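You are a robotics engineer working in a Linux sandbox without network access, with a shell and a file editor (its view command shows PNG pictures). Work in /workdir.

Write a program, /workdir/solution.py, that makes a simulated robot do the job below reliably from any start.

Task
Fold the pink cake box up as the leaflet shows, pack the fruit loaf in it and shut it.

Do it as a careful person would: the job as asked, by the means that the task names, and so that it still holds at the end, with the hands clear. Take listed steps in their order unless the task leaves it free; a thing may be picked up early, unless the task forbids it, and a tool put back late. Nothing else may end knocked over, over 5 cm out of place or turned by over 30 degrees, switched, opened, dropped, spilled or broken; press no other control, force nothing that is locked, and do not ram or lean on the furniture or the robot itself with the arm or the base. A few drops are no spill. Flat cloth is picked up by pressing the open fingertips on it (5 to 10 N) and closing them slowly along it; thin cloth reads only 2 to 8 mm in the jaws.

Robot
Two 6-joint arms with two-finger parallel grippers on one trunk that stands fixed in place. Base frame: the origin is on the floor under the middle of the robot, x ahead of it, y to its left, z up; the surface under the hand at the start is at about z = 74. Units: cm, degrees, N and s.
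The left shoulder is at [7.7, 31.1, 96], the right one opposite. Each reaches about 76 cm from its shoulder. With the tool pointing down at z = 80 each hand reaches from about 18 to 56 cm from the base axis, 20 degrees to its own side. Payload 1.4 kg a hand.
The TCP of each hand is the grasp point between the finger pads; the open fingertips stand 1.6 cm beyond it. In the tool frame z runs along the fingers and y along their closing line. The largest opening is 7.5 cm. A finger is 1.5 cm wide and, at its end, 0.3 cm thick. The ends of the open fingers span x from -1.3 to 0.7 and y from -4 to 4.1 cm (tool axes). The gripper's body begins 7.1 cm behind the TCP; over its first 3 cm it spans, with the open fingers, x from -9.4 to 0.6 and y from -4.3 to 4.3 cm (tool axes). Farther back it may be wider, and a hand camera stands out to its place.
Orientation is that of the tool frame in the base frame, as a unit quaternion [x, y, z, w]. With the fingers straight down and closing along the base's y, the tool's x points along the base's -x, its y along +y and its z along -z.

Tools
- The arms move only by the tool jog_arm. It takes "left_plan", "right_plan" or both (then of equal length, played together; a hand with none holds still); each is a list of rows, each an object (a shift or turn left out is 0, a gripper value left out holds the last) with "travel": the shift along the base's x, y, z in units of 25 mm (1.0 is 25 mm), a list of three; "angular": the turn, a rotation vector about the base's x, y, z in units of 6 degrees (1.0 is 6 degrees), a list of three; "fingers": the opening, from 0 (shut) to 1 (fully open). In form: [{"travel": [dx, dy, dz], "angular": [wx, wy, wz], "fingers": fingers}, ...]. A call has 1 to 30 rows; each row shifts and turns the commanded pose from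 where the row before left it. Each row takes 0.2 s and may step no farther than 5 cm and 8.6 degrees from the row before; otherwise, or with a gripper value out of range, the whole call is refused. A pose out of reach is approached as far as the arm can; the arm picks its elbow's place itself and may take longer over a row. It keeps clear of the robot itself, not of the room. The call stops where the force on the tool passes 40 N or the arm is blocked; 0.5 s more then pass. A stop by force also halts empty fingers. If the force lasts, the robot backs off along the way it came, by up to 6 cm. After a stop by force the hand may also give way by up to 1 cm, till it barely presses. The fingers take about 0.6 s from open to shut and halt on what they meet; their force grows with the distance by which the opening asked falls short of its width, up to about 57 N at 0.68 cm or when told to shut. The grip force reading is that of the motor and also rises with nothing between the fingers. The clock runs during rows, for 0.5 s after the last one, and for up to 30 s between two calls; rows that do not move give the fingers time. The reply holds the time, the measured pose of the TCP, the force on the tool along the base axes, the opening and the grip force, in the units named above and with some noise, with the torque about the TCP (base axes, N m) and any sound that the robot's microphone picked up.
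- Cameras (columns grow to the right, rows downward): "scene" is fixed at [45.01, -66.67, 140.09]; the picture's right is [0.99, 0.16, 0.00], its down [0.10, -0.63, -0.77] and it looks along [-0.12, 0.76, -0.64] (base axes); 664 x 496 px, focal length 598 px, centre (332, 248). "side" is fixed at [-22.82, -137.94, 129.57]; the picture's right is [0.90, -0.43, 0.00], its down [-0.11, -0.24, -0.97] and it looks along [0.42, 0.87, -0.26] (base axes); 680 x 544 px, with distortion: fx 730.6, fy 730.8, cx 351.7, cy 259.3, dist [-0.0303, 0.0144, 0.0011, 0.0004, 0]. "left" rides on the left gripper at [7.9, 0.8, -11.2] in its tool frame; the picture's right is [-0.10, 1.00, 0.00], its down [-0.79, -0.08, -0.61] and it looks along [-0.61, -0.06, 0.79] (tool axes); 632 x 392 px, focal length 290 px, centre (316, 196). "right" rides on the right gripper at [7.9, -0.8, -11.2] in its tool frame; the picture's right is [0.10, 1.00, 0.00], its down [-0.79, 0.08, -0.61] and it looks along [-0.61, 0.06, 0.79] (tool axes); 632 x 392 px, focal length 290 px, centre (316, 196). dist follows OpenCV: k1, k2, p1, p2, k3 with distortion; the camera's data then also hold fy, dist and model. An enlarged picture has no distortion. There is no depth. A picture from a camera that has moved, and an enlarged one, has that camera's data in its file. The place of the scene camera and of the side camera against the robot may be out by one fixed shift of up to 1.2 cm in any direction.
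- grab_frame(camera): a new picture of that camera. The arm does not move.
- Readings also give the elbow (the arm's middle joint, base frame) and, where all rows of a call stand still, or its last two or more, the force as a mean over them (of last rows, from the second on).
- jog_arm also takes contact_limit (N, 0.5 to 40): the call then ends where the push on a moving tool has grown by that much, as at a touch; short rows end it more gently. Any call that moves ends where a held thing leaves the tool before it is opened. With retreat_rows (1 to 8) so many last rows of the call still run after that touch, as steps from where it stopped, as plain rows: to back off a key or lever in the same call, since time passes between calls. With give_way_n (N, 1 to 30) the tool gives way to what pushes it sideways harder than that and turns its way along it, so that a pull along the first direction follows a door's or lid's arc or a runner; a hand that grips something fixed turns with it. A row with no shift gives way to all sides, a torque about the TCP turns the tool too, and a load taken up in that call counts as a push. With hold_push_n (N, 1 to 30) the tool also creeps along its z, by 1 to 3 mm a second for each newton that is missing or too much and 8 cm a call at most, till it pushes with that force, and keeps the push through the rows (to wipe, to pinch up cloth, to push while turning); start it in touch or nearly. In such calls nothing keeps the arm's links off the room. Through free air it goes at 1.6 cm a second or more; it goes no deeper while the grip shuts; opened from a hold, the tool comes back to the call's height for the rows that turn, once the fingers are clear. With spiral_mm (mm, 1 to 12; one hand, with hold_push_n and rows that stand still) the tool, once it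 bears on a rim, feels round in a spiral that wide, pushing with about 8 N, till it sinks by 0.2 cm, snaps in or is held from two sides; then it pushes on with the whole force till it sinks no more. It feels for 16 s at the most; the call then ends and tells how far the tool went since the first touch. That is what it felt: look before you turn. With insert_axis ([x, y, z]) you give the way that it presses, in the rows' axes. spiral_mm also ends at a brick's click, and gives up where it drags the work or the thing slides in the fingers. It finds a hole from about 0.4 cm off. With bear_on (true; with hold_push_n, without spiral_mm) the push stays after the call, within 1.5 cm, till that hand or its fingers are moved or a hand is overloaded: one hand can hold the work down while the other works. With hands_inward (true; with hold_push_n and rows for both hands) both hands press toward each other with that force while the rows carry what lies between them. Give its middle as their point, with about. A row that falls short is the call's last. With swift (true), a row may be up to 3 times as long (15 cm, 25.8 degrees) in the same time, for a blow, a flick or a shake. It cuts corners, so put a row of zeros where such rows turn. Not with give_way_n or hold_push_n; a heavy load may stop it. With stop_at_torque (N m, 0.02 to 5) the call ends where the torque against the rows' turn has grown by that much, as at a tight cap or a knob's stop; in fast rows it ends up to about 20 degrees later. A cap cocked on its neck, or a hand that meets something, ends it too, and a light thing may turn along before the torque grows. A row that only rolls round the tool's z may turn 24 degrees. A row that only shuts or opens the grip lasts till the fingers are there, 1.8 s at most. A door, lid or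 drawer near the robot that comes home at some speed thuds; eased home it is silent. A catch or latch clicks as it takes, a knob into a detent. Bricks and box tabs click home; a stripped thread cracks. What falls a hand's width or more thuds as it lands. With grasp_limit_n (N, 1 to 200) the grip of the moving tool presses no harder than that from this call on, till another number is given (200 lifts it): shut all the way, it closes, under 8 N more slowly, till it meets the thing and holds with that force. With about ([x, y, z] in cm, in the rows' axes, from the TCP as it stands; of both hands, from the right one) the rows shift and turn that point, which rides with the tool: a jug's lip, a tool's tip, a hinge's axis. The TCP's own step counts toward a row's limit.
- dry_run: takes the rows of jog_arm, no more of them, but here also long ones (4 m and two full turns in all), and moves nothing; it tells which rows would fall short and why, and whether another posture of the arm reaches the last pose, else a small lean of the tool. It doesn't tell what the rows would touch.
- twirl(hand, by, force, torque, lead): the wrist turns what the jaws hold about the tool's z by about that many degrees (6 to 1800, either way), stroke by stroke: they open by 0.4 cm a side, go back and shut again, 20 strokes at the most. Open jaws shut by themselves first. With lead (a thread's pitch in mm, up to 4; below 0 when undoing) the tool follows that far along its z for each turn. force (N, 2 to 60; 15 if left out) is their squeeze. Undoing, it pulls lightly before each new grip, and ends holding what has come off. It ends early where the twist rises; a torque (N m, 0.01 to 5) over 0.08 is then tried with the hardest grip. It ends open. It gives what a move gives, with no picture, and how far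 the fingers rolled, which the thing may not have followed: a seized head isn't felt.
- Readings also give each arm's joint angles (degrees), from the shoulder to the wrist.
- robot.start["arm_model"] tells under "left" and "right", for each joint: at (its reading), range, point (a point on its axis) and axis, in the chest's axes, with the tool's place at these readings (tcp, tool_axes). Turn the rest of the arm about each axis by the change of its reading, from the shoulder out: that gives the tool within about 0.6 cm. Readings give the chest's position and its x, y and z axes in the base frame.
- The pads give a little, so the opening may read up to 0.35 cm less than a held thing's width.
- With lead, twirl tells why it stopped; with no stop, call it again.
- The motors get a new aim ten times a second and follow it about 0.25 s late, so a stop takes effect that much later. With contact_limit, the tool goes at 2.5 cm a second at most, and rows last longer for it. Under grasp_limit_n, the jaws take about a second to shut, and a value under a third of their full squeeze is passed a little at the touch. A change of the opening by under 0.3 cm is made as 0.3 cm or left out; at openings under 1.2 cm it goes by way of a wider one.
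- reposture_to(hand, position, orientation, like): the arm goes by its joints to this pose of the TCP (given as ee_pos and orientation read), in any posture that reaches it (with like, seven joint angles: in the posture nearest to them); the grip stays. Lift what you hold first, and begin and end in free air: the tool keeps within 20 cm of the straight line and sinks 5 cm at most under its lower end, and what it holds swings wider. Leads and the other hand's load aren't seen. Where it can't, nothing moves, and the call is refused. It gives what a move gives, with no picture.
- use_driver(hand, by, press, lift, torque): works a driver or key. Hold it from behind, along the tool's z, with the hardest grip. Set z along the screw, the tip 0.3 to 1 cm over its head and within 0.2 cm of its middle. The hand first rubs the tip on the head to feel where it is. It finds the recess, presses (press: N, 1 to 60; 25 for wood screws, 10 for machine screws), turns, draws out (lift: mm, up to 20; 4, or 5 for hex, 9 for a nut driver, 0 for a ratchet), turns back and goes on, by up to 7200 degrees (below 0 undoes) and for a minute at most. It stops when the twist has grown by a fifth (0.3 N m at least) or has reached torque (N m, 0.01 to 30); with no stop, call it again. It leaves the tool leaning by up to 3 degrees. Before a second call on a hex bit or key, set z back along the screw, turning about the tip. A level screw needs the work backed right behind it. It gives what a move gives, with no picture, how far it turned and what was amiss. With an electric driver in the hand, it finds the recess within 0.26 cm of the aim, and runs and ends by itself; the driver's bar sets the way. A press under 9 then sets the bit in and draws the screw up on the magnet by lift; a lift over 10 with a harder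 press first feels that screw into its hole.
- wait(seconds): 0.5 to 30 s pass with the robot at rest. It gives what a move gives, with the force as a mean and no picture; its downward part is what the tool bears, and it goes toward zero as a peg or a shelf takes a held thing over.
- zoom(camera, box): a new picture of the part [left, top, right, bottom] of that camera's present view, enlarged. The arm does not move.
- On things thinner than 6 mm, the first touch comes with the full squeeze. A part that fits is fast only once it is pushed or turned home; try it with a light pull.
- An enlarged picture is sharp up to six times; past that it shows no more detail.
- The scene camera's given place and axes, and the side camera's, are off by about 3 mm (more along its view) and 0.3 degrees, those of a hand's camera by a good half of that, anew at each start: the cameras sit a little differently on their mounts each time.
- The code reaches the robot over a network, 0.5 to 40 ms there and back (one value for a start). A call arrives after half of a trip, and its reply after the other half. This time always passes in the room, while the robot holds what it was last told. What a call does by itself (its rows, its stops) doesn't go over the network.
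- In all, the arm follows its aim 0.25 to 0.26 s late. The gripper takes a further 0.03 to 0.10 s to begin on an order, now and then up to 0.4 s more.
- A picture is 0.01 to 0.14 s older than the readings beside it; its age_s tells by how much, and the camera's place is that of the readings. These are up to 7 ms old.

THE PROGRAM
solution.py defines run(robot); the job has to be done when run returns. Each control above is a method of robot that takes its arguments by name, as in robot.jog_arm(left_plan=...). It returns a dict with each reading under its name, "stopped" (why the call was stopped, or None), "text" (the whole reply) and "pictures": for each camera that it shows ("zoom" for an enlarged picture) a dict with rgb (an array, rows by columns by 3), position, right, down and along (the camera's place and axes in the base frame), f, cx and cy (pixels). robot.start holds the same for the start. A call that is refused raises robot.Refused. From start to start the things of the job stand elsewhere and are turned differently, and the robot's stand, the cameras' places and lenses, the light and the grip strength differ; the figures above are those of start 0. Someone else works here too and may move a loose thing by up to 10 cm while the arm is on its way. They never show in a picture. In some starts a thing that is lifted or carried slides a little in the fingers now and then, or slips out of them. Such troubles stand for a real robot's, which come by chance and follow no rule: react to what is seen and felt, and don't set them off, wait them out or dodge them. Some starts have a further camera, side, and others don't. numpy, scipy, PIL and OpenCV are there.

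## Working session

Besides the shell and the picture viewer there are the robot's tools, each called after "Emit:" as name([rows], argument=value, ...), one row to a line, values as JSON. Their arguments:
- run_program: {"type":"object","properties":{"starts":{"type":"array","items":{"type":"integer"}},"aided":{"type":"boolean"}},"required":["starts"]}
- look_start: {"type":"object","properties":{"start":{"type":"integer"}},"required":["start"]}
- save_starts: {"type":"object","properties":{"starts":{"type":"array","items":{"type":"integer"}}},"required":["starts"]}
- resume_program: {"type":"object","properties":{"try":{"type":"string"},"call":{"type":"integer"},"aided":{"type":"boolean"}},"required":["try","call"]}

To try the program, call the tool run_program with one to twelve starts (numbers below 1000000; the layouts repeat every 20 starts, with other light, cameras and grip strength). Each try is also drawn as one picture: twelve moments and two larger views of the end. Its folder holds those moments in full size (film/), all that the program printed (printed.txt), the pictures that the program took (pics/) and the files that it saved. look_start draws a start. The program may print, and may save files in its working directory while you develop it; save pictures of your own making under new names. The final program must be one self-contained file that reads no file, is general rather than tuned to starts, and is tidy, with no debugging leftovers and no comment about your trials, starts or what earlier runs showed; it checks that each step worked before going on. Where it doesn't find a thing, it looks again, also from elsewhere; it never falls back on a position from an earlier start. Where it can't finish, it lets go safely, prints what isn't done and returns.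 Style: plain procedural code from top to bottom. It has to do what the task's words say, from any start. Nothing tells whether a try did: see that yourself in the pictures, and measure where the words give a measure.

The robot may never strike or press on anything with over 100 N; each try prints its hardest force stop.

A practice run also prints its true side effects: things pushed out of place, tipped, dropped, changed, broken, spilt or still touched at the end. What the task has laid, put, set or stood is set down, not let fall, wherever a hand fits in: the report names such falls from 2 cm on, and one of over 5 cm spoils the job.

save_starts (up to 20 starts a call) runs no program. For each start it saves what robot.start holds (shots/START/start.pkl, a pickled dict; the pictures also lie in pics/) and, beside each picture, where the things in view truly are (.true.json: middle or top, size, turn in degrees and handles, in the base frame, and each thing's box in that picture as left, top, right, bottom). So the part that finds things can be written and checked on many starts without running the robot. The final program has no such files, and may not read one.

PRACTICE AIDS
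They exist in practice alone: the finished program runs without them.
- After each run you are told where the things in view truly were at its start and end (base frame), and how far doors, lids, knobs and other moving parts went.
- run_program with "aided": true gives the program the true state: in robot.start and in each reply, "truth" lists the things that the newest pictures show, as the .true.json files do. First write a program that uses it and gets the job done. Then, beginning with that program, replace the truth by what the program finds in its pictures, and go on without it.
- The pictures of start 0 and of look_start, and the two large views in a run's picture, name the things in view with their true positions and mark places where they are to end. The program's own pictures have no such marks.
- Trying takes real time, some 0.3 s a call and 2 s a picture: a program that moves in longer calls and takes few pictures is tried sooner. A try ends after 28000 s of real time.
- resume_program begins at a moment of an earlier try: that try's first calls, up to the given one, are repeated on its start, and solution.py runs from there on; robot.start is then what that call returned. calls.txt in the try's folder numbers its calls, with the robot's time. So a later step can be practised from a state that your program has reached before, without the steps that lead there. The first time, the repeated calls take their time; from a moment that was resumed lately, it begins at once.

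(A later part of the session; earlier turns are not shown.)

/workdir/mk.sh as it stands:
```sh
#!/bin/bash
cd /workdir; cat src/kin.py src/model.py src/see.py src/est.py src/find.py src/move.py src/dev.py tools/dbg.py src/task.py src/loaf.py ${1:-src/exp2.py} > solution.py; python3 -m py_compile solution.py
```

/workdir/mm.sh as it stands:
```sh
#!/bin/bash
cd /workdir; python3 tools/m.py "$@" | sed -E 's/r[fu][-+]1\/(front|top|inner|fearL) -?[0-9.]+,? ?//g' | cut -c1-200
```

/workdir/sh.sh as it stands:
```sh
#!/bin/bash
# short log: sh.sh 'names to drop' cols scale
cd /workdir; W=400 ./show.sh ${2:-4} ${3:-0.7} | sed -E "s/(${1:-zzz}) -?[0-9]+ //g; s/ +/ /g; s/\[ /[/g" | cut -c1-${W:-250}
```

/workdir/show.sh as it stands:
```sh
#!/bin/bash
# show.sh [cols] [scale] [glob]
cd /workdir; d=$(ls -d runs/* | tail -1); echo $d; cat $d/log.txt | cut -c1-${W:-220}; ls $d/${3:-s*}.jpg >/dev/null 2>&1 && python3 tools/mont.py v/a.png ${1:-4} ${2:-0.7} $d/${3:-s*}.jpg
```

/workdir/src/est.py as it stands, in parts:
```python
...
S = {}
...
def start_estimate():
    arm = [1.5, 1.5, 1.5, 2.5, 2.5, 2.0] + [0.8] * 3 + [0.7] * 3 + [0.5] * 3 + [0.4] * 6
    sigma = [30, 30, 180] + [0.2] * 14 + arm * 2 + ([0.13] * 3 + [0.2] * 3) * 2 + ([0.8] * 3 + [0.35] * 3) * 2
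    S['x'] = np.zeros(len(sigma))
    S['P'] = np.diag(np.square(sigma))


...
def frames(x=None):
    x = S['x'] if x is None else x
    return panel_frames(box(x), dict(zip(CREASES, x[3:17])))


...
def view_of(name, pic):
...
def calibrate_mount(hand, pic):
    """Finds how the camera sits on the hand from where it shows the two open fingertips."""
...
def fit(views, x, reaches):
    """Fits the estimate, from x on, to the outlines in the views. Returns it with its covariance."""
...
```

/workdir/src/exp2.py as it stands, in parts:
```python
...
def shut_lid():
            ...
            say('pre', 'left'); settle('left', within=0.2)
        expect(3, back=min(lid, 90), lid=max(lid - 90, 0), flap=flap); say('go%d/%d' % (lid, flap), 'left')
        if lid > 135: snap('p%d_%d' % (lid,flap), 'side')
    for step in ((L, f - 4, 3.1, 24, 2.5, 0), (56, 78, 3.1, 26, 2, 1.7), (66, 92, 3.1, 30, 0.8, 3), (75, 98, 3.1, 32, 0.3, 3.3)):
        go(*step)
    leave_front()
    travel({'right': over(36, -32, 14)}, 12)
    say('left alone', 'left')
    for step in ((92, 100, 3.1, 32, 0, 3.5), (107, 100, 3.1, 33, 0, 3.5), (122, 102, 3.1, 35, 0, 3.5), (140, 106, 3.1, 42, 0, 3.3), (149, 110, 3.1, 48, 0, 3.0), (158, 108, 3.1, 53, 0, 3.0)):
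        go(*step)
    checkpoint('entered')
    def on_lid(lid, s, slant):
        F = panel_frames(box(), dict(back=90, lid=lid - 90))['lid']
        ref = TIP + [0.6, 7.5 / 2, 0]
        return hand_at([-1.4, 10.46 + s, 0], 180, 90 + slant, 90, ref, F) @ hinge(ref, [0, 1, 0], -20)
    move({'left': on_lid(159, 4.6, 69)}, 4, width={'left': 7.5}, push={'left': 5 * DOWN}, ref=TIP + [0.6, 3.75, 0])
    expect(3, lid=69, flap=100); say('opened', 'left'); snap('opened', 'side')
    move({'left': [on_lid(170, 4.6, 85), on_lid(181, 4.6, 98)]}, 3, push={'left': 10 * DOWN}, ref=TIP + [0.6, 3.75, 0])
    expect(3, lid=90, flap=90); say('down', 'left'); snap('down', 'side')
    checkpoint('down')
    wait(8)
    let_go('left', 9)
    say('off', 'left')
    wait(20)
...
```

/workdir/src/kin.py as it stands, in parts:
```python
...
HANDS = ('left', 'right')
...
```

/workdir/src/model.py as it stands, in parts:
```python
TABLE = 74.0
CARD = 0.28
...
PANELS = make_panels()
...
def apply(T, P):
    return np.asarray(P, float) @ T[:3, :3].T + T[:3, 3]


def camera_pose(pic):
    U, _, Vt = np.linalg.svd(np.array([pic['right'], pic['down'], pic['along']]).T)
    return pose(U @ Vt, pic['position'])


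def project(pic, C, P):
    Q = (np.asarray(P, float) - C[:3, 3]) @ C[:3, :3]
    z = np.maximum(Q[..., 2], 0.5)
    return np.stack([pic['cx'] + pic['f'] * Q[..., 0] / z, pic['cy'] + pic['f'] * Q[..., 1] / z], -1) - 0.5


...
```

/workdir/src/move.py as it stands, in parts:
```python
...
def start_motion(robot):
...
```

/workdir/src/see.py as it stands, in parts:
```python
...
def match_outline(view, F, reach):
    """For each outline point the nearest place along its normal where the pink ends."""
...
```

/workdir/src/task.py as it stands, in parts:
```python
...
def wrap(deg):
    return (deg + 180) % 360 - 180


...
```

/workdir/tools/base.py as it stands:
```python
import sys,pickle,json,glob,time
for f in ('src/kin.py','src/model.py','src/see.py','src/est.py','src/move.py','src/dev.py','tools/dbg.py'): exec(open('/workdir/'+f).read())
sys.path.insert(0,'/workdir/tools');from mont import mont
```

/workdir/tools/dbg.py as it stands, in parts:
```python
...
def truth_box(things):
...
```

Emit:
resume_program(try="055_start17", call=307, aided=true)

```text
start 17: the program ran to its end; ended at 641 s after 42 calls; force stops 0; side effects: cake box flap is still touched; picture: runs/058_start17/film.png
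truly, at the start (base frame, cm): pink cake box middle [37.4, 1.9, 74.1], turned -100.0 degrees; fruit loaf middle [40.1, -21.6, 75.5], turned -105.0 degrees; pink cake box inside top [37.5, 1.9, 74.3], turned -100.0 degrees; pink cake box right side middle [35.6, -8.2, 74.1], turned to -0.0 degrees (shut 90.0, open 0.0); pink cake box right back ear middle [43.2, -9.6, 74.1], turned to 0.0 degrees (shut 90.0, open 0.0); pink cake box right front ear middle [27.9, -6.8, 74.1], turned to -0.0 degrees (shut 90.0, open 0.0); pink cake box right lid wing middle [50.9, -9.6, 74.1], turned to 0.0 degrees (shut 90.0, open 0.0); cake box leaflet middle [65.9, 44.6, 87.3], turned -92.0 degrees; pink cake box back wall middle [45.1, 0.5, 74.1], turned to -0.0 degrees (shut 90.0, open 0.0); pink cake box front wall middle [29.7, 3.3, 74.1], turned to -0.0 degrees (shut 90.0, open 0.0); pink cake box lid middle [52.3, -0.7, 74.1], turned to -0.0 degrees (shut 90.0, open 0.0); pink cake box wall top middle [26.7, 3.8, 74.1], turned to -0.0 degrees (shut 90.0, open 0.0); pink cake box inner wall middle [23.8, 4.4, 74.1], turned to -0.0 degrees (shut 90.0, open 0.0); pink cake box lid flap middle [59.0, -1.9, 74.1], turned to -0.0 degrees (shut 90.0, open 0.0); pink cake box left front ear middle [31.6, 13.4, 74.1], turned to -0.0 degrees (shut 90.0, open 0.0); pink cake box left side middle [39.2, 12.1, 74.1], turned to -0.0 degrees (shut 90.0, open 0.0)
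truly, at the end (base frame, cm): pink cake box middle [39.1, -3.5, 74.1], turned -14.0 degrees; fruit loaf middle [39.3, -3.2, 75.8], turned 166.0 degrees; pink cake box inside top [39.1, -3.3, 74.3], turned -14.0 degrees; pink cake box lid flap middle [39.7, -1.2, 87.9], turned to 48.2 degrees (shut 90.0, open 0.0); pink cake box wall top middle [37.9, -8.2, 79.5], turned to 89.4 degrees (shut 90.0, open 0.0); pink cake box lid middle [40.6, 2.6, 82.9], turned to 55.3 degrees (shut 90.0, open 0.0); pink cake box left lid wing middle [33.2, 2.6, 82.4], turned to 91.7 degrees (shut 90.0, open 0.0); pink cake box inner wall middle [38.0, -7.8, 76.8], turned to 89.8 degrees (shut 90.0, open 0.0); pink cake box right lid wing middle [47.1, -0.8, 82.4], turned to 92.5 degrees (shut 90.0, open 0.0); pink cake box front wall middle [37.9, -8.5, 76.8], turned to 89.5 degrees (shut 90.0, open 0.0); pink cake box left side middle [31.7, -1.6, 76.8], turned to 89.4 degrees (shut 90.0, open 0.0); pink cake box left back ear middle [35.7, 2.4, 76.8], turned to 90.0 degrees (shut 90.0, open 0.0); pink cake box right side middle [46.6, -5.3, 76.8], turned to 89.4 degrees (shut 90.0, open 0.0); pink cake box right back ear middle [44.9, 0.1, 76.8], turned to 89.8 degrees (shut 90.0, open 0.0); pink cake box back wall middle [40.7, 2.9, 76.4], turned to 57.5 degrees (shut 90.0, open 0.0)
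truly, parts that move: pink cake box right side turns from 90 (shut) to 0 (open) degrees: -0 at the start, -0 to 89.4 on the way, 89.4 at the end; pink cake box right back ear turns from 90 (shut) to 0 (open) degrees: 0 at the start, 0 to 92.5 on the way, 89.8 at the end; pink cake box right front ear turns from 90 (shut) to 0 (open) degrees: -0 at the start, -0 to 89.6 on the way, 89.6 at the end; pink cake box right lid wing turns from 90 (shut) to 0 (open) degrees: 0 at the start, 0 to 92.9 on the way, 92.5 at the end; pink cake box back wall turns from 90 (shut) to 0 (open) degrees: -0 at the start, -0 to 90.5 on the way, 57.5 at the end; pink cake box front wall turns from 90 (shut) to 0 (open) degrees: -0 at the start, -0 to 89.6 on the way, 89.5 at the end; pink cake box lid turns from 90 (shut) to 0 (open) degrees: -0 at the start, -0 to 85.4 on the way, 55.3 at the end; pink cake box wall top turns from 90 (shut) to 0 (open) degrees: -0 at the start, -0 to 90.2 on the way, 89.4 at the end
```

```bash
cd /workdir; ./sh.sh 'fear.|side.|front|top|inner|wing.' 4 0.6 | tail -n +8
```

```text
left alone t592 back 73 bearL 102 bearR 92 flap 97 lid 6 | box [39.1, -3.3, 74.1] -14.0 tilt 0 | l tip [-0.84 7.44 13.23] off [-0. 0. -0.21] rot 0.5 F [0.22 0.36 -0.5 ] w 4.13
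go92/100 t594 back 88 bearL 102 bearR 92 flap 101 lid 9 | box [39.1, -3.3, 74.1] -14.0 tilt 0 | l tip [-0.92 3.55 13.02] off [-0.08 0.04 -0.48] rot 0.6 F [-5.03 2.33 1.8 ] w 3.82
go107/100 t596 back 90 bearL 102 bearR 92 flap 101 lid 20 | box [39.1, -3.3, 74.1] -14.0 tilt 0 | l tip [-0.9 1.67 12.48] off [-0.06 0.17 -0.29] rot 0.7 F [-4.26 2.53 2.5 ] w 3.82
go122/102 t597 back 90 bearL 102 bearR 92 flap 108 lid 31 | box [39.1, -3.3, 74.1] -14.0 tilt 0 | l tip [-0.92 0.21 11.11] off [-0.08 0.38 -0.31] rot 0.9 F [-4.79 2.6 1.1 ] w 3.82
pre t599 back 90 bearL 102 bearR 92 flap 106 lid 48 | box [39.1, -3.3, 74.1] -14.0 tilt 0 | l tip [-0.86 -1.09 9.25] off [-0.02 0.22 0.07] rot 0.7 F [-5.14 4.37 2.6 ] w 4.14
go140/106 t601 back 90 bearL 102 bearR 92 flap 106 lid 49 | box [39.1, -3.3, 74.1] -14.0 tilt 0 | l tip [-0.89 -1.23 9.31] off [-0.05 0.09 0.13] rot 0.4 F [3.31 -2.46 1.9 ] w 4.18
pre t602 back 85 bearL 97 bearR 92 flap 100 lid 65 | box [39.1, -3.3, 74.1] -14.0 tilt 0 | l tip [-0.93 -1.22 7.99] off [-0.09 0.13 0.1 ] rot 0.6 F [-4.53 3.18 3.4 ] w 4.50
go149/110 t602 back 85 bearL 97 bearR 92 flap 100 lid 65 | box [39.1, -3.3, 74.1] -14.0 tilt 0 | l tip [-0.93 -1.22 7.99] off [-0.09 0.13 0.1 ] rot 0.6 F [-4.53 3.18 3.4 ] w 4.50
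pre t604 back 85 bearL 92 bearR 92 flap 94 lid 69 | box [39.1, -3.3, 74.1] -14.0 tilt 0 | l tip [-0.9 -1.44 7.34] off [-0.06 -0.04 0.6 ] rot 0.4 F [-6.08 4.02 4.3 ] w 5.18
go158/108 t606 back 85 bearL 90 bearR 89 flap 94 lid 69 | box [39.1, -3.3, 74.1] -14.0 tilt 0 | l tip [-0.79 -1.33 7.15] off [0.05 0.07 0.41] rot 0.3 F [1.24 -6.08 14.3 ] w 5.22
CHECKPOINT entered call 341
opened t608 back 90 bearL 90 bearR 90 flap 52 lid 81 | box [39.1, -3.3, 74.1] -14.0 tilt 0 | l tip [-0.96 -2.33 6.27] off [-0.13 0.52 -1.16] rot 2.0 F [5.11 -3.86 3.3 ] w 7.46
down t610 back 90 bearL 90 bearR 90 flap 30 lid 85 | box [39.1, -3.3, 74.1] -14.0 tilt 0 | l tip [-1.02 -2.3 6.17] off [-0.18 0.85 0. ] rot 2.9 F [2.44 -2.68 12.2 ] w 7.46
CHECKPOINT down call 345
off t621 back 60 bearL 90 bearR 90 flap 48 lid 56 | box [39.1, -3.5, 74.1] -14.0 tilt 0 | l tip [-0.62 -3.16 15.01] off [0.22 -0.01 -0.16] rot 1.0 F [-0.31 -0.8 -2.6 ] w 7.46
shut t641 back 58 bearL 90 bearR 90 flap 48 lid 55 | box [39.1, -3.5, 74.1] -14.0 tilt 0 | l tip [-0.55 -3.19 15.43] off [0.29 -0.04 0.26] rot 1.0 F [0.64 -1.28 -0.9 ] w 7.46
```

```bash
cd /workdir; python3 - <<'E'
s=open('src/exp2.py').read()
s=s.replace("(140, 106, 3.1, 42, 0, 3.3), (149, 110, 3.1, 48, 0, 3.0), (158, 108, 3.1, 53, 0, 3.0)","(140, 112, 3.0, 40, 0, 3.3), (149, 122, 2.9, 43, 0, 3.2), (158, 122, 2.9, 47, 0, 3.2)")
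s=s.replace("on_lid(159, 4.6, 69)","on_lid(161, 4.6, 69)")
open('src/exp2.py','w').write(s)
E
./mm.sh 39 -3.4 -14 2>&1 | grep -v '^ ' | tail -9; ./mk.sh
```

```text
go140/112    t30  | lf+1/lid 0.0, lf-1/flap 0.1
pre          t31  | lf+1/lid -0.1, lf-1/flap -0.1
go149/122    t31  | lf+1/lid -0.1, lf-1/flap -0.1
pre          t32  | lf+1/lid -0.2, lf-1/flap 0.3
go158/122    t32  | lf+1/lid 0.0, lf-1/flap 0.0
opened       t34  | lf+1/lid -0.1
down         t35  | lf+1/lid -0.1
off          t46  | 
shut         t66  | 
```

Emit:
resume_program(try="055_start17", call=307, aided=true)

```text
start 17: the program ran to its end; ended at 638 s after 37 calls; force stops 0; side effects: none; picture: runs/059_start17/film.png
truly, at the start (base frame, cm): pink cake box middle [37.4, 1.9, 74.1], turned -100.0 degrees; fruit loaf middle [40.1, -21.6, 75.5], turned -105.0 degrees; pink cake box inside top [37.5, 1.9, 74.3], turned -100.0 degrees; pink cake box right side middle [35.6, -8.2, 74.1], turned to -0.0 degrees (shut 90.0, open 0.0); pink cake box right back ear middle [43.2, -9.6, 74.1], turned to 0.0 degrees (shut 90.0, open 0.0); pink cake box right front ear middle [27.9, -6.8, 74.1], turned to -0.0 degrees (shut 90.0, open 0.0); pink cake box right lid wing middle [50.9, -9.6, 74.1], turned to 0.0 degrees (shut 90.0, open 0.0); cake box leaflet middle [65.9, 44.6, 87.3], turned -92.0 degrees; pink cake box back wall middle [45.1, 0.5, 74.1], turned to -0.0 degrees (shut 90.0, open 0.0); pink cake box front wall middle [29.7, 3.3, 74.1], turned to -0.0 degrees (shut 90.0, open 0.0); pink cake box lid middle [52.3, -0.7, 74.1], turned to -0.0 degrees (shut 90.0, open 0.0); pink cake box wall top middle [26.7, 3.8, 74.1], turned to -0.0 degrees (shut 90.0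, open 0.0); pink cake box inner wall middle [23.8, 4.4, 74.1], turned to -0.0 degrees (shut 90.0, open 0.0); pink cake box lid flap middle [59.0, -1.9, 74.1], turned to -0.0 degrees (shut 90.0, open 0.0); pink cake box left front ear middle [31.6, 13.4, 74.1], turned to -0.0 degrees (shut 90.0, open 0.0); pink cake box left side middle [39.2, 12.1, 74.1], turned to -0.0 degrees (shut 90.0, open 0.0)
truly, at the end (base frame, cm): pink cake box middle [38.6, -3.5, 74.1], turned -14.0 degrees; fruit loaf middle [38.9, -3.4, 75.8], turned 165.0 degrees; pink cake box wall top middle [37.5, -8.3, 79.5], turned to 89.8 degrees (shut 90.0, open 0.0); pink cake box lid middle [38.8, -2.9, 79.4], turned to 93.1 degrees (shut 90.0, open 0.0); pink cake box lid flap middle [37.7, -7.5, 77.1], turned to 86.7 degrees (shut 90.0, open 0.0); pink cake box inner wall middle [37.6, -7.9, 76.8], turned to 89.5 degrees (shut 90.0, open 0.0); pink cake box front wall middle [37.4, -8.6, 76.8], turned to 89.5 degrees (shut 90.0, open 0.0); pink cake box left lid wing middle [31.8, -1.4, 77.6], turned to 91.5 degrees (shut 90.0, open 0.0); pink cake box left side middle [31.2, -1.7, 76.8], turned to 89.9 degrees (shut 90.0, open 0.0); pink cake box right lid wing middle [45.7, -4.8, 77.6], turned to 92.3 degrees (shut 90.0, open 0.0); pink cake box back wall middle [39.9, 1.6, 76.8], turned to 88.0 degrees (shut 90.0, open 0.0); pink cake box left back ear middle [35.2, 2.1, 76.8], turned to 92.5 degrees (shut 90.0, open 0.0); pink cake box right side middle [46.1, -5.4, 76.8], turned to 89.9 degrees (shut 90.0, open 0.0); pink cake box right back ear middle [44.3, -0.1, 76.8], turned to 92.4 degrees (shut 90.0, open 0.0)
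truly, parts that move: pink cake box right side turns from 90 (shut) to 0 (open) degrees: -0 at the start, -0 to 89.9 on the way, 89.9 at the end; pink cake box right back ear turns from 90 (shut) to 0 (open) degrees: 0 at the start, 0 to 93.1 on the way, 92.4 at the end; pink cake box right front ear turns from 90 (shut) to 0 (open) degrees: -0 at the start, -0 to 89.6 on the way, 89.6 at the end; pink cake box right lid wing turns from 90 (shut) to 0 (open) degrees: 0 at the start, 0 to 92.9 on the way, 92.3 at the end; pink cake box back wall turns from 90 (shut) to 0 (open) degrees: -0 at the start, -0 to 90.5 on the way, 88 at the end; pink cake box front wall turns from 90 (shut) to 0 (open) degrees: -0 at the start, -0 to 89.8 on the way, 89.5 at the end; pink cake box lid turns from 90 (shut) to 0 (open) degrees: -0 at the start, -0 to 93.5 on the way, 93.1 at the end; pink cake box wall top turns from 90 (shut) to 0 (open) degrees: -0 at the start, -0 to 90.3 on the way, 89.8 at the end
```

```bash
cd /workdir; ./sh.sh 'fear.|side.|front|top|inner|wing.' 4 0.6 | tail -n +12
```

```text
pre t596 back 86 bearL 102 bearR 92 flap 104 lid 56 | box [39.0, -3.2, 74.1] -14.0 tilt 0 | l tip [-0.84 -0.96 9.11] off [-0. 0.22 -0.07] rot 0.9 F [-5.31 3.81 3.7 ] w 3.86
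go140/112 t597 back 85 bearL 102 bearR 92 flap 103 lid 58 | box [39.0, -3.2, 74.1] -14.0 tilt 0 | l tip [-0.8 -1.01 9.17] off [0.04 0.18 -0.02] rot 0.7 F [4.95 -4.83 2.9 ] w 3.86
pre t598 back 85 bearL 95 bearR 92 flap 111 lid 67 | box [39.0, -3.1, 74.1] -14.0 tilt 0 | l tip [-0.86 -1.01 7.92] off [-0.03 0.23 -0.13] rot 1.0 F [-3.72 2.46 1.7 ] w 3.68
go149/122 t600 back 85 bearL 92 bearR 92 flap 110 lid 68 | box [39.0, -3.1, 74.1] -14.0 tilt 0 | l tip [-0.81 -1.14 7.92] off [0.02 0.11 -0.14] rot 0.4 F [7.23 -5.69 2.5 ] w 3.70
pre t602 back 86 bearL 90 bearR 90 flap 104 lid 77 | box [39.0, -3.1, 74.1] -14.0 tilt 0 | l tip [-0.82 -1.41 6.76] off [0.02 -0.02 -0.2 ] rot 0.7 F [-3.58 2.7 3. ] w 3.84
go158/122 t603 back 86 bearL 90 bearR 90 flap 104 lid 77 | box [39.0, -3.1, 74.1] -14.0 tilt 0 | l tip [-0.76 -1.45 6.86] off [0.08 -0.06 -0.1 ] rot 0.2 F [1.71 -2.66 1. ] w 3.86
CHECKPOINT entered call 336
opened t604 back 86 bearL 89 bearR 89 flap 98 lid 72 | box [38.6, -3.5, 74.1] -14.0 tilt 0 | l tip [-1.58 -1.01 6.25] off [-0.74 1.9 -0.9 ] rot 5.1 F [5.64 -2.28 2.8 ] w 7.50
down t606 back 90 bearL 93 bearR 93 flap 87 lid 94 | box [38.6, -3.5, 74.1] -14.0 tilt 0 | l tip [-1.51 -1.42 5.66] off [-0.67 1.73 -0.51] rot 4.8 F [4.01 -2.38 9. ] w 7.50
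CHECKPOINT down call 340
off t617 back 88 bearL 92 bearR 92 flap 87 lid 93 | box [38.6, -3.5, 74.1] -14.0 tilt 0 | l tip [-0.6 -3.06 14.7 ] off [0.23 0.09 -0.47] rot 0.9 F [0.12 -0.07 -2.1 ] w 7.50
shut t638 back 88 bearL 92 bearR 92 flap 87 lid 93 | box [38.6, -3.5, 74.1] -14.0 tilt 0 | l tip [-0.58 -3.14 15.11] off [0.26 0.01 -0.06] rot 0.8 F [1.07 -0.55 -1. ] w 7.50
```

```bash
cd /workdir
cp src/exp2.py src/exp_close.py; ls -lt --time-style=full-iso runs/050_start17 | sed -n '2p;$p'; ls runs/050_start17/pics | head -4; tail -1 runs/050_start17/calls.txt
cat >> src/find.py <<'E'


CELL = 0.5
GRID = np.stack(np.meshgrid(np.arange(-10, 90, CELL), np.arange(-50, 62, CELL), [TABLE + CARD], indexing='ij'), -1)[:, :, 0]


def table_map(view):
    """What a view says of each cell of the table: above 0 where pink card hides it, below 0 where it is bare."""
    u = project(view['pic'], view['C'], GRID).astype(np.float32)
    evidence = np.where(view['mask'], 1, np.where(view['hidden'], 0, -0.5)).astype(np.float32)
    ahead = (GRID - view['C'][:3, 3]) @ view['C'][:3, 2] > 3
    return cv2.remap(evidence, u[..., 0], u[..., 1], cv2.INTER_NEAREST) * ahead * (1.0 if view['name'] in HANDS else 2.0)


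def shadow(view, x, half=56):
    """The cells round the box's middle that it hides from the camera."""
    out, eye = np.zeros((2 * half + 1, 2 * half + 1), np.float32), view['C'][:3, 3]
    for name, T in frames(x).items():
        P = apply(T, np.c_[PANELS[name]['poly'], np.zeros(len(PANELS[name]['poly']))])
        P = eye + (P - eye) * ((TABLE + CARD - eye[2]) / np.minimum(P[:, 2] - eye[2], -2))[:, None]
        cv2.fillPoly(out, [np.round((P[:, 1::-1] - x[1::-1]) / CELL + half).astype(np.int32)], 1)
    return out


def search_box(views, yaws, within):
    """Tries the box, folded as it is, at these turns and at all places within a distance. Returns the best estimates, best first."""
    maps = [table_map(v).astype(np.float32) for v in views]
    near = np.linalg.norm(GRID[..., :2] - S['x'][:2], axis=2) < within
    found = []
    for yaw in yaws:
        x = np.r_[S['x'][:2], yaw, S['x'][3:]]
        score = near * sum(cv2.dilate(cv2.filter2D(m, -1, shadow(v, x), borderType=cv2.BORDER_CONSTANT),
                                      np.ones((9, 9) if v['name'] in HANDS else (3, 3))) for v, m in zip(views, maps))
        x[:2] = GRID[np.unravel_index(np.argmax(cv2.GaussianBlur(score, (0, 0), 2)), score.shape)][:2]
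        found.append((score.max(), x))
    best = []
    for score, x in sorted(found, key=lambda f: -f[0]):
        if all(abs(wrap(x[2] - y[2])) > 25 for _, y in best):
            best.append((score, x))
    return best
E
cat > tools/t_find.py <<'E'
exec(open('/workdir/tools/base.py').read())
exec(open('/workdir/src/task.py').read()); exec(open('/workdir/src/find.py').read())
for n in range(20):
    st=pickle.load(open('shots/%d/start.pkl'%n,'rb'))
    class R: start=st
    start_estimate(); start_motion(R); S['x'][:2]=38,12
    things={}
    for f in glob.glob('shots/%d/pics/*.true.json'%n)+glob.glob('shots/%d/*.true.json'%n):
        j=json.load(open(f)); j=j if isinstance(j,list) else j.get('things',j)
        for t in j: things[t['name']]=t
    B=truth_box(things.values()); tb=np.r_[B[:2,3],np.degrees(np.arctan2(B[1,0],B[0,0]))]
    t=time.time()
    vs=[view_of(k,p) for k,p in st['pictures'].items() if k!='side' or len(sys.argv)<2]
    b=search_box(vs,range(-180,180,6),32)
    print(n,[v['name'][:2] for v in vs],'err',b[0][1][:2]-tb[:2],'%.0f'%wrap(b[0][1][2]-tb[2]),'scores',[(int(s),int(wrap(x[2]-tb[2]))) for s,x in b[:3]],'%.1fs'%(time.time()-t))
E
python3 tools/t_find.py noside
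```

```text
drwxr-xr-x 2 agent agent    4096 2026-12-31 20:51:51.863823982 +0000 film
-rw-r--r-- 1 agent agent 1486504 1970-01-01 00:00:00.000000000 +0000 film.png
000_left.json
000_left.png
000_right.json
000_right.png
201 363.3 s jog_arm
0 ['sc', 'ri', 'le'] err [-0.68  0.09] -1 scores [(10191, 0), (9797, 179), (8619, -150)] 0.7s
1 ['sc', 'ri', 'le'] err [ 0.42 -0.39] -2 scores [(9890, -1), (9655, -175), (8811, -145)] 0.7s
2 ['sc', 'ri', 'le'] err [-0.24  0.81] -2 scores [(11876, -2), (11335, 177), (9929, 27)] 0.7s
3 ['sc', 'ri', 'le'] err [ 0.84 -0.59] 0 scores [(12356, 0), (11616, -179), (10331, -149)] 0.7s
4 ['sc', 'ri', 'le'] err [ 0.29 -0.08] -3 scores [(11006, -2), (10548, 177), (9102, -152)] 0.8s
5 ['sc', 'ri', 'le'] err [0.91 0.1 ] -1 scores [(10349, 0), (9754, 179), (8492, -150)] 0.7s
6 ['sc', 'ri', 'le'] err [0.51 0.8 ] -1 scores [(11648, -1), (11209, 178), (10218, 28)] 0.7s
7 ['sc', 'ri', 'le'] err [-0.88  0.34] -2 scores [(11141, -2), (10661, -176), (9470, 153)] 0.8s
8 ['sc', 'ri', 'le'] err [-0.9   0.74] 1 scores [(11257, 0), (10857, 174), (9685, -29)] 0.7s
9 ['sc', 'ri', 'le'] err [-0.06  1.27] 3 scores [(13348, 2), (12754, -177), (11296, -27)] 0.7s
10 ['sc', 'ri', 'le'] err [-0.7   1.43] 2 scores [(12444, 1), (11709, 175), (10403, -154)] 0.7s
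11 ['sc', 'ri', 'le'] err [0.18 0.14] 0 scores [(10880, 0), (10777, 174), (9849, -29)] 0.7s
12 ['sc', 'ri', 'le'] err [-0.6   0.24] 3 scores [(10420, 2), (10076, 176), (8996, -153)] 0.8s
13 ['sc', 'ri', 'le'] err [0.16 0.26] 2 scores [(10344, 1), (9788, -178), (8524, -28)] 0.7s
14 ['sc', 'ri', 'le'] err [ 1.4  -0.23] -4 scores [(11767, -3), (11484, 176), (10136, 146)] 0.7s
15 ['sc', 'ri', 'le'] err [-0.13 -0.29] -2 scores [(9630, -1), (9168, 178), (7955, -151)] 0.7s
16 ['sc', 'ri', 'le'] err [-0.67  0.77] -1 scores [(11565, 0), (11096, -174), (9988, 29)] 0.7s
17 ['sc', 'ri', 'le'] err [0.61 0.57] -2 scores [(9348, -1), (8943, 178), (7815, -151)] 0.8s
18 ['sc', 'ri', 'le'] err [0.52 0.71] -1 scores [(10336, -1), (9724, 178), (8335, 28)] 0.7s
19 ['sc', 'ri', 'le'] err [0.28 0.4 ] 2 scores [(11500, 2), (11011, -177), (9686, -27)] 0.7s
```

```bash
cd /workdir; cat > tools/t_find.py <<'E'
exec(open('/workdir/tools/base.py').read())
exec(open('/workdir/src/task.py').read()); exec(open('/workdir/src/find.py').read())
def agree(v,x):
    R,t,ok=match_outline(v,frames(x),3); return (ok&(np.linalg.norm(t-R[:,4:6],axis=1)<2.2)).sum(),len(R)
for n in range(20):
    st=pickle.load(open('shots/%d/start.pkl'%n,'rb'))
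    class R: start=st
    start_estimate(); start_motion(R); S['x'][:2]=38,12
    for h in HANDS: calibrate_mount(h,st['pictures'][h])
    things={}
    for f in glob.glob('shots/%d/pics/*.true.json'%n)+glob.glob('shots/%d/*.true.json'%n):
        j=json.load(open(f)); j=j if isinstance(j,list) else j.get('things',j)
        for t in j: things[t['name']]=t
    B=truth_box(things.values()); tb=np.r_[B[:2,3],np.degrees(np.arctan2(B[1,0],B[0,0]))]
    t=time.time()
    vs=[view_of(k,p) for k,p in st['pictures'].items() if k!='side' or len(sys.argv)<2]
    b=search_box(vs,range(-180,180,6),32)
    out=[]
    for s,x in b[:2]:
        S['x'][:3]=x[:3]; S['P'][:3,:3]=np.diag([1.5,1.5,4])**2
        y,P=fit(vs,S['x'],(40,30,20,12,8,5,3,3))
        out.append('%s %.1f '%(y[:2]-tb[:2],wrap(y[2]-tb[2]))+' '.join('%d/%d'%agree(v,y) for v in vs))
    print(n,' || '.join(out),'%.1fs'%(time.time()-t))
E
python3 tools/t_find.py noside
```

```text
0 [ 0.46 -0.16] 0.2 285/339 286/369 171/208 || [ 3.14 -7.94] 177.4 100/361 99/351 70/169 1.3s
1 [ 0.2  -0.31] -0.2 241/294 255/276 169/220 || [3.97 6.07] -176.8 100/290 77/259 65/217 1.3s
2 [0.49 0.15] 0.2 319/422 261/310 311/409 || [5.85 6.01] 179.7 115/422 88/305 95/402 1.3s
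3 [ 0.62 -0.4 ] -0.3 250/355 199/256 272/303 || [ 8.22 -1.27] -177.8 101/368 60/266 68/318 1.2s
4 [0.16 0.  ] 0.0 319/419 110/142 294/361 || [-0.69 -7.88] 180.0 126/416 60/155 101/374 1.3s
5 [ 0.31 -0.5 ] 0.0 301/374 102/139 282/359 || [7.67 0.8 ] 179.6 108/354 64/150 84/370 1.3s
6 [-0.71  0.29] -0.2 230/344 168/240 261/331 || [7.46 0.48] 176.8 105/317 48/246 81/313 1.2s
7 [0.09 0.18] 0.2 234/336 321/374 300/351 || [7.61 1.02] -177.4 141/330 83/324 89/366 1.2s
8 [ 0.16 -0.13] -0.3 262/298 261/301 247/277 || [ 0.1 -7.8] 176.6 97/320 66/297 71/285 1.3s
9 [-0.62  0.03] 0.0 331/391 301/359 316/361 || [-0.77 -6.89] -179.6 96/378 92/373 98/359 1.4s
10 [-0.33  0.08] 0.1 294/391 286/347 313/356 || [ 7.09 -3.62] 177.3 118/391 89/332 76/352 1.4s
11 [0.72 0.36] 0.1 254/372 222/321 300/351 || [ 6.9  -3.04] 176.1 88/357 75/288 90/350 1.2s
12 [-0.78 -0.11] 0.3 236/302 157/181 245/302 || [ 6.35 -4.39] 177.7 92/330 47/233 64/331 1.1s
13 [-0.32  0.25] 0.2 310/411 38/39 325/373 || [-3.91  6.94] 178.4 135/409 33/37 87/368 1.0s
14 [ 0.58 -0.07] -0.1 194/327 290/351 256/335 || [1.19 7.47] 177.7 87/301 74/324 83/337 1.0s
15 [-0.28 -0.5 ] 0.1 278/413 0/0 225/270 || [ 1.86 -7.93] 177.2 144/422 0/0 74/266 1.0s
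16 [-0.12 -0.01] 0.2 290/338 239/262 194/247 || [2.51 7.16] -176.2 84/355 70/258 77/276 1.0s
17 [0.47 0.26] 0.1 358/411 168/201 104/126 || [ 7.77 -0.28] -176.9 115/414 59/245 57/117 1.0s
18 [-0.17 -0.27] -0.1 347/422 15/19 298/374 || [0.32 7.49] 179.9 127/422 16/23 96/371 1.0s
19 [0.33 0.4 ] -0.2 242/381 291/351 301/349 || [ 7.58 -1.65] 179.3 111/349 95/333 69/309 1.0s
```

```bash
cd /workdir; python3 - <<'E'
import json,glob,numpy as np
for n in range(20):
    things={}
    for f in glob.glob('shots/%d/pics/*.true.json'%n)+glob.glob('shots/%d/*.true.json'%n):
        j=json.load(open(f)); j=j if isinstance(j,list) else j.get('things',j)
        for t in j: things[t['name']]=t
    o=[k for k in things if not k.startswith('pink')]
    L=things.get('cake box leaflet'); F=things.get('fruit loaf')
    print(n,L and (L['centre'],L['size'],L['yaw']),F and (F['centre'][:2],F['yaw'],F['size']),[k for k in o if k not in('cake box leaflet','fruit loaf')])
E
```

```text
0 ([71.5, 38.3, 87.3], [42.0, 19.3, 26.5], -76.0) ([41.9, -23.2], -143.0, [11.0, 5.1, 3.0]) []
1 None ([30.1, -7.5], -37.0, [11.0, 5.1, 3.0]) []
2 None ([34.4, -3.3], -133.0, [11.0, 5.1, 3.0]) []
3 None ([32.7, -8.4], 124.0, [11.0, 5.1, 3.0]) []
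4 None ([47.2, -13.1], -115.0, [11.0, 5.1, 3.0]) []
5 None ([52.4, -9.3], -76.0, [11.0, 5.1, 3.0]) []
6 None ([38.8, -6.1], -116.0, [11.0, 5.1, 3.0]) []
7 None ([43.1, -11.9], 178.0, [11.0, 5.1, 3.0]) []
8 None ([30.1, -27.4], 171.0, [11.0, 5.1, 3.0]) []
9 None ([41.7, -29.3], -64.0, [11.0, 5.1, 3.0]) []
10 None ([39.1, -9.3], -171.0, [11.0, 5.1, 3.0]) []
11 None ([37.1, -12.5], -129.0, [11.0, 5.1, 3.0]) []
12 None ([35.7, -21.8], -139.0, [11.0, 5.1, 3.0]) []
13 None ([42.0, -4.2], -97.0, [11.0, 5.1, 3.0]) []
14 None ([31.9, -8.1], 22.0, [11.0, 5.1, 3.0]) []
15 None ([34.6, -16.1], -110.0, [11.0, 5.1, 3.0]) []
16 None ([34.6, -8.3], -3.0, [11.0, 5.1, 3.0]) []
17 ([65.9, 44.6, 87.3], [42.0, 19.3, 26.5], -92.0) ([40.1, -21.6], -105.0, [11.0, 5.1, 3.0]) []
18 None ([41.2, -5.2], 126.0, [11.0, 5.1, 3.0]) []
19 None ([34.6, -2.6], 161.0, [11.0, 5.1, 3.0]) []
```

```bash
cd /workdir; cat > tools/t_top.py <<'E'
exec(open('/workdir/tools/base.py').read())
xs=np.arange(85,5,-0.25); ys=np.arange(65,-40,-0.25)
G=np.stack(np.meshgrid(xs,ys,[74.0],indexing='ij'),-1)[:,:,0]
ims=[]
for n in range(20):
    st=pickle.load(open('shots/%d/start.pkl'%n,'rb')); out=np.zeros(G.shape,np.uint8)
    for k in ('right','side','scene','left'):
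        if k not in st['pictures']: continue
        p=st['pictures'][k]; C=camera_pose(p); u=project(p,C,G).astype(np.float32)
        im=cv2.remap(p['rgb'],u[...,0],u[...,1],cv2.INTER_LINEAR); ok=(im.max(2)>70)&((G-C[:3,3])@C[:3,2]>3)
        out[ok]=im[ok]
    out=np.ascontiguousarray(out[:,:,::-1])
    for x in range(10,85,10): cv2.line(out,(0,(85-x)*4),(420,(85-x)*4),(0,255,0) if x==50 else (90,160,90),1)
    for y in range(-30,65,10): cv2.line(out,((65-y)*4,0),((65-y)*4,320),(0,255,0) if y in(0,30) else (90,160,90),1)
    cv2.putText(out,str(n),(3,18),0,.7,(0,255,255),2); ims.append(out)
cv2.imwrite('v/a.png',np.vstack([np.hstack(ims[i:i+5]) for i in range(0,20,5)]))
E
python3 tools/t_top.py
```

```text
(no output)
```

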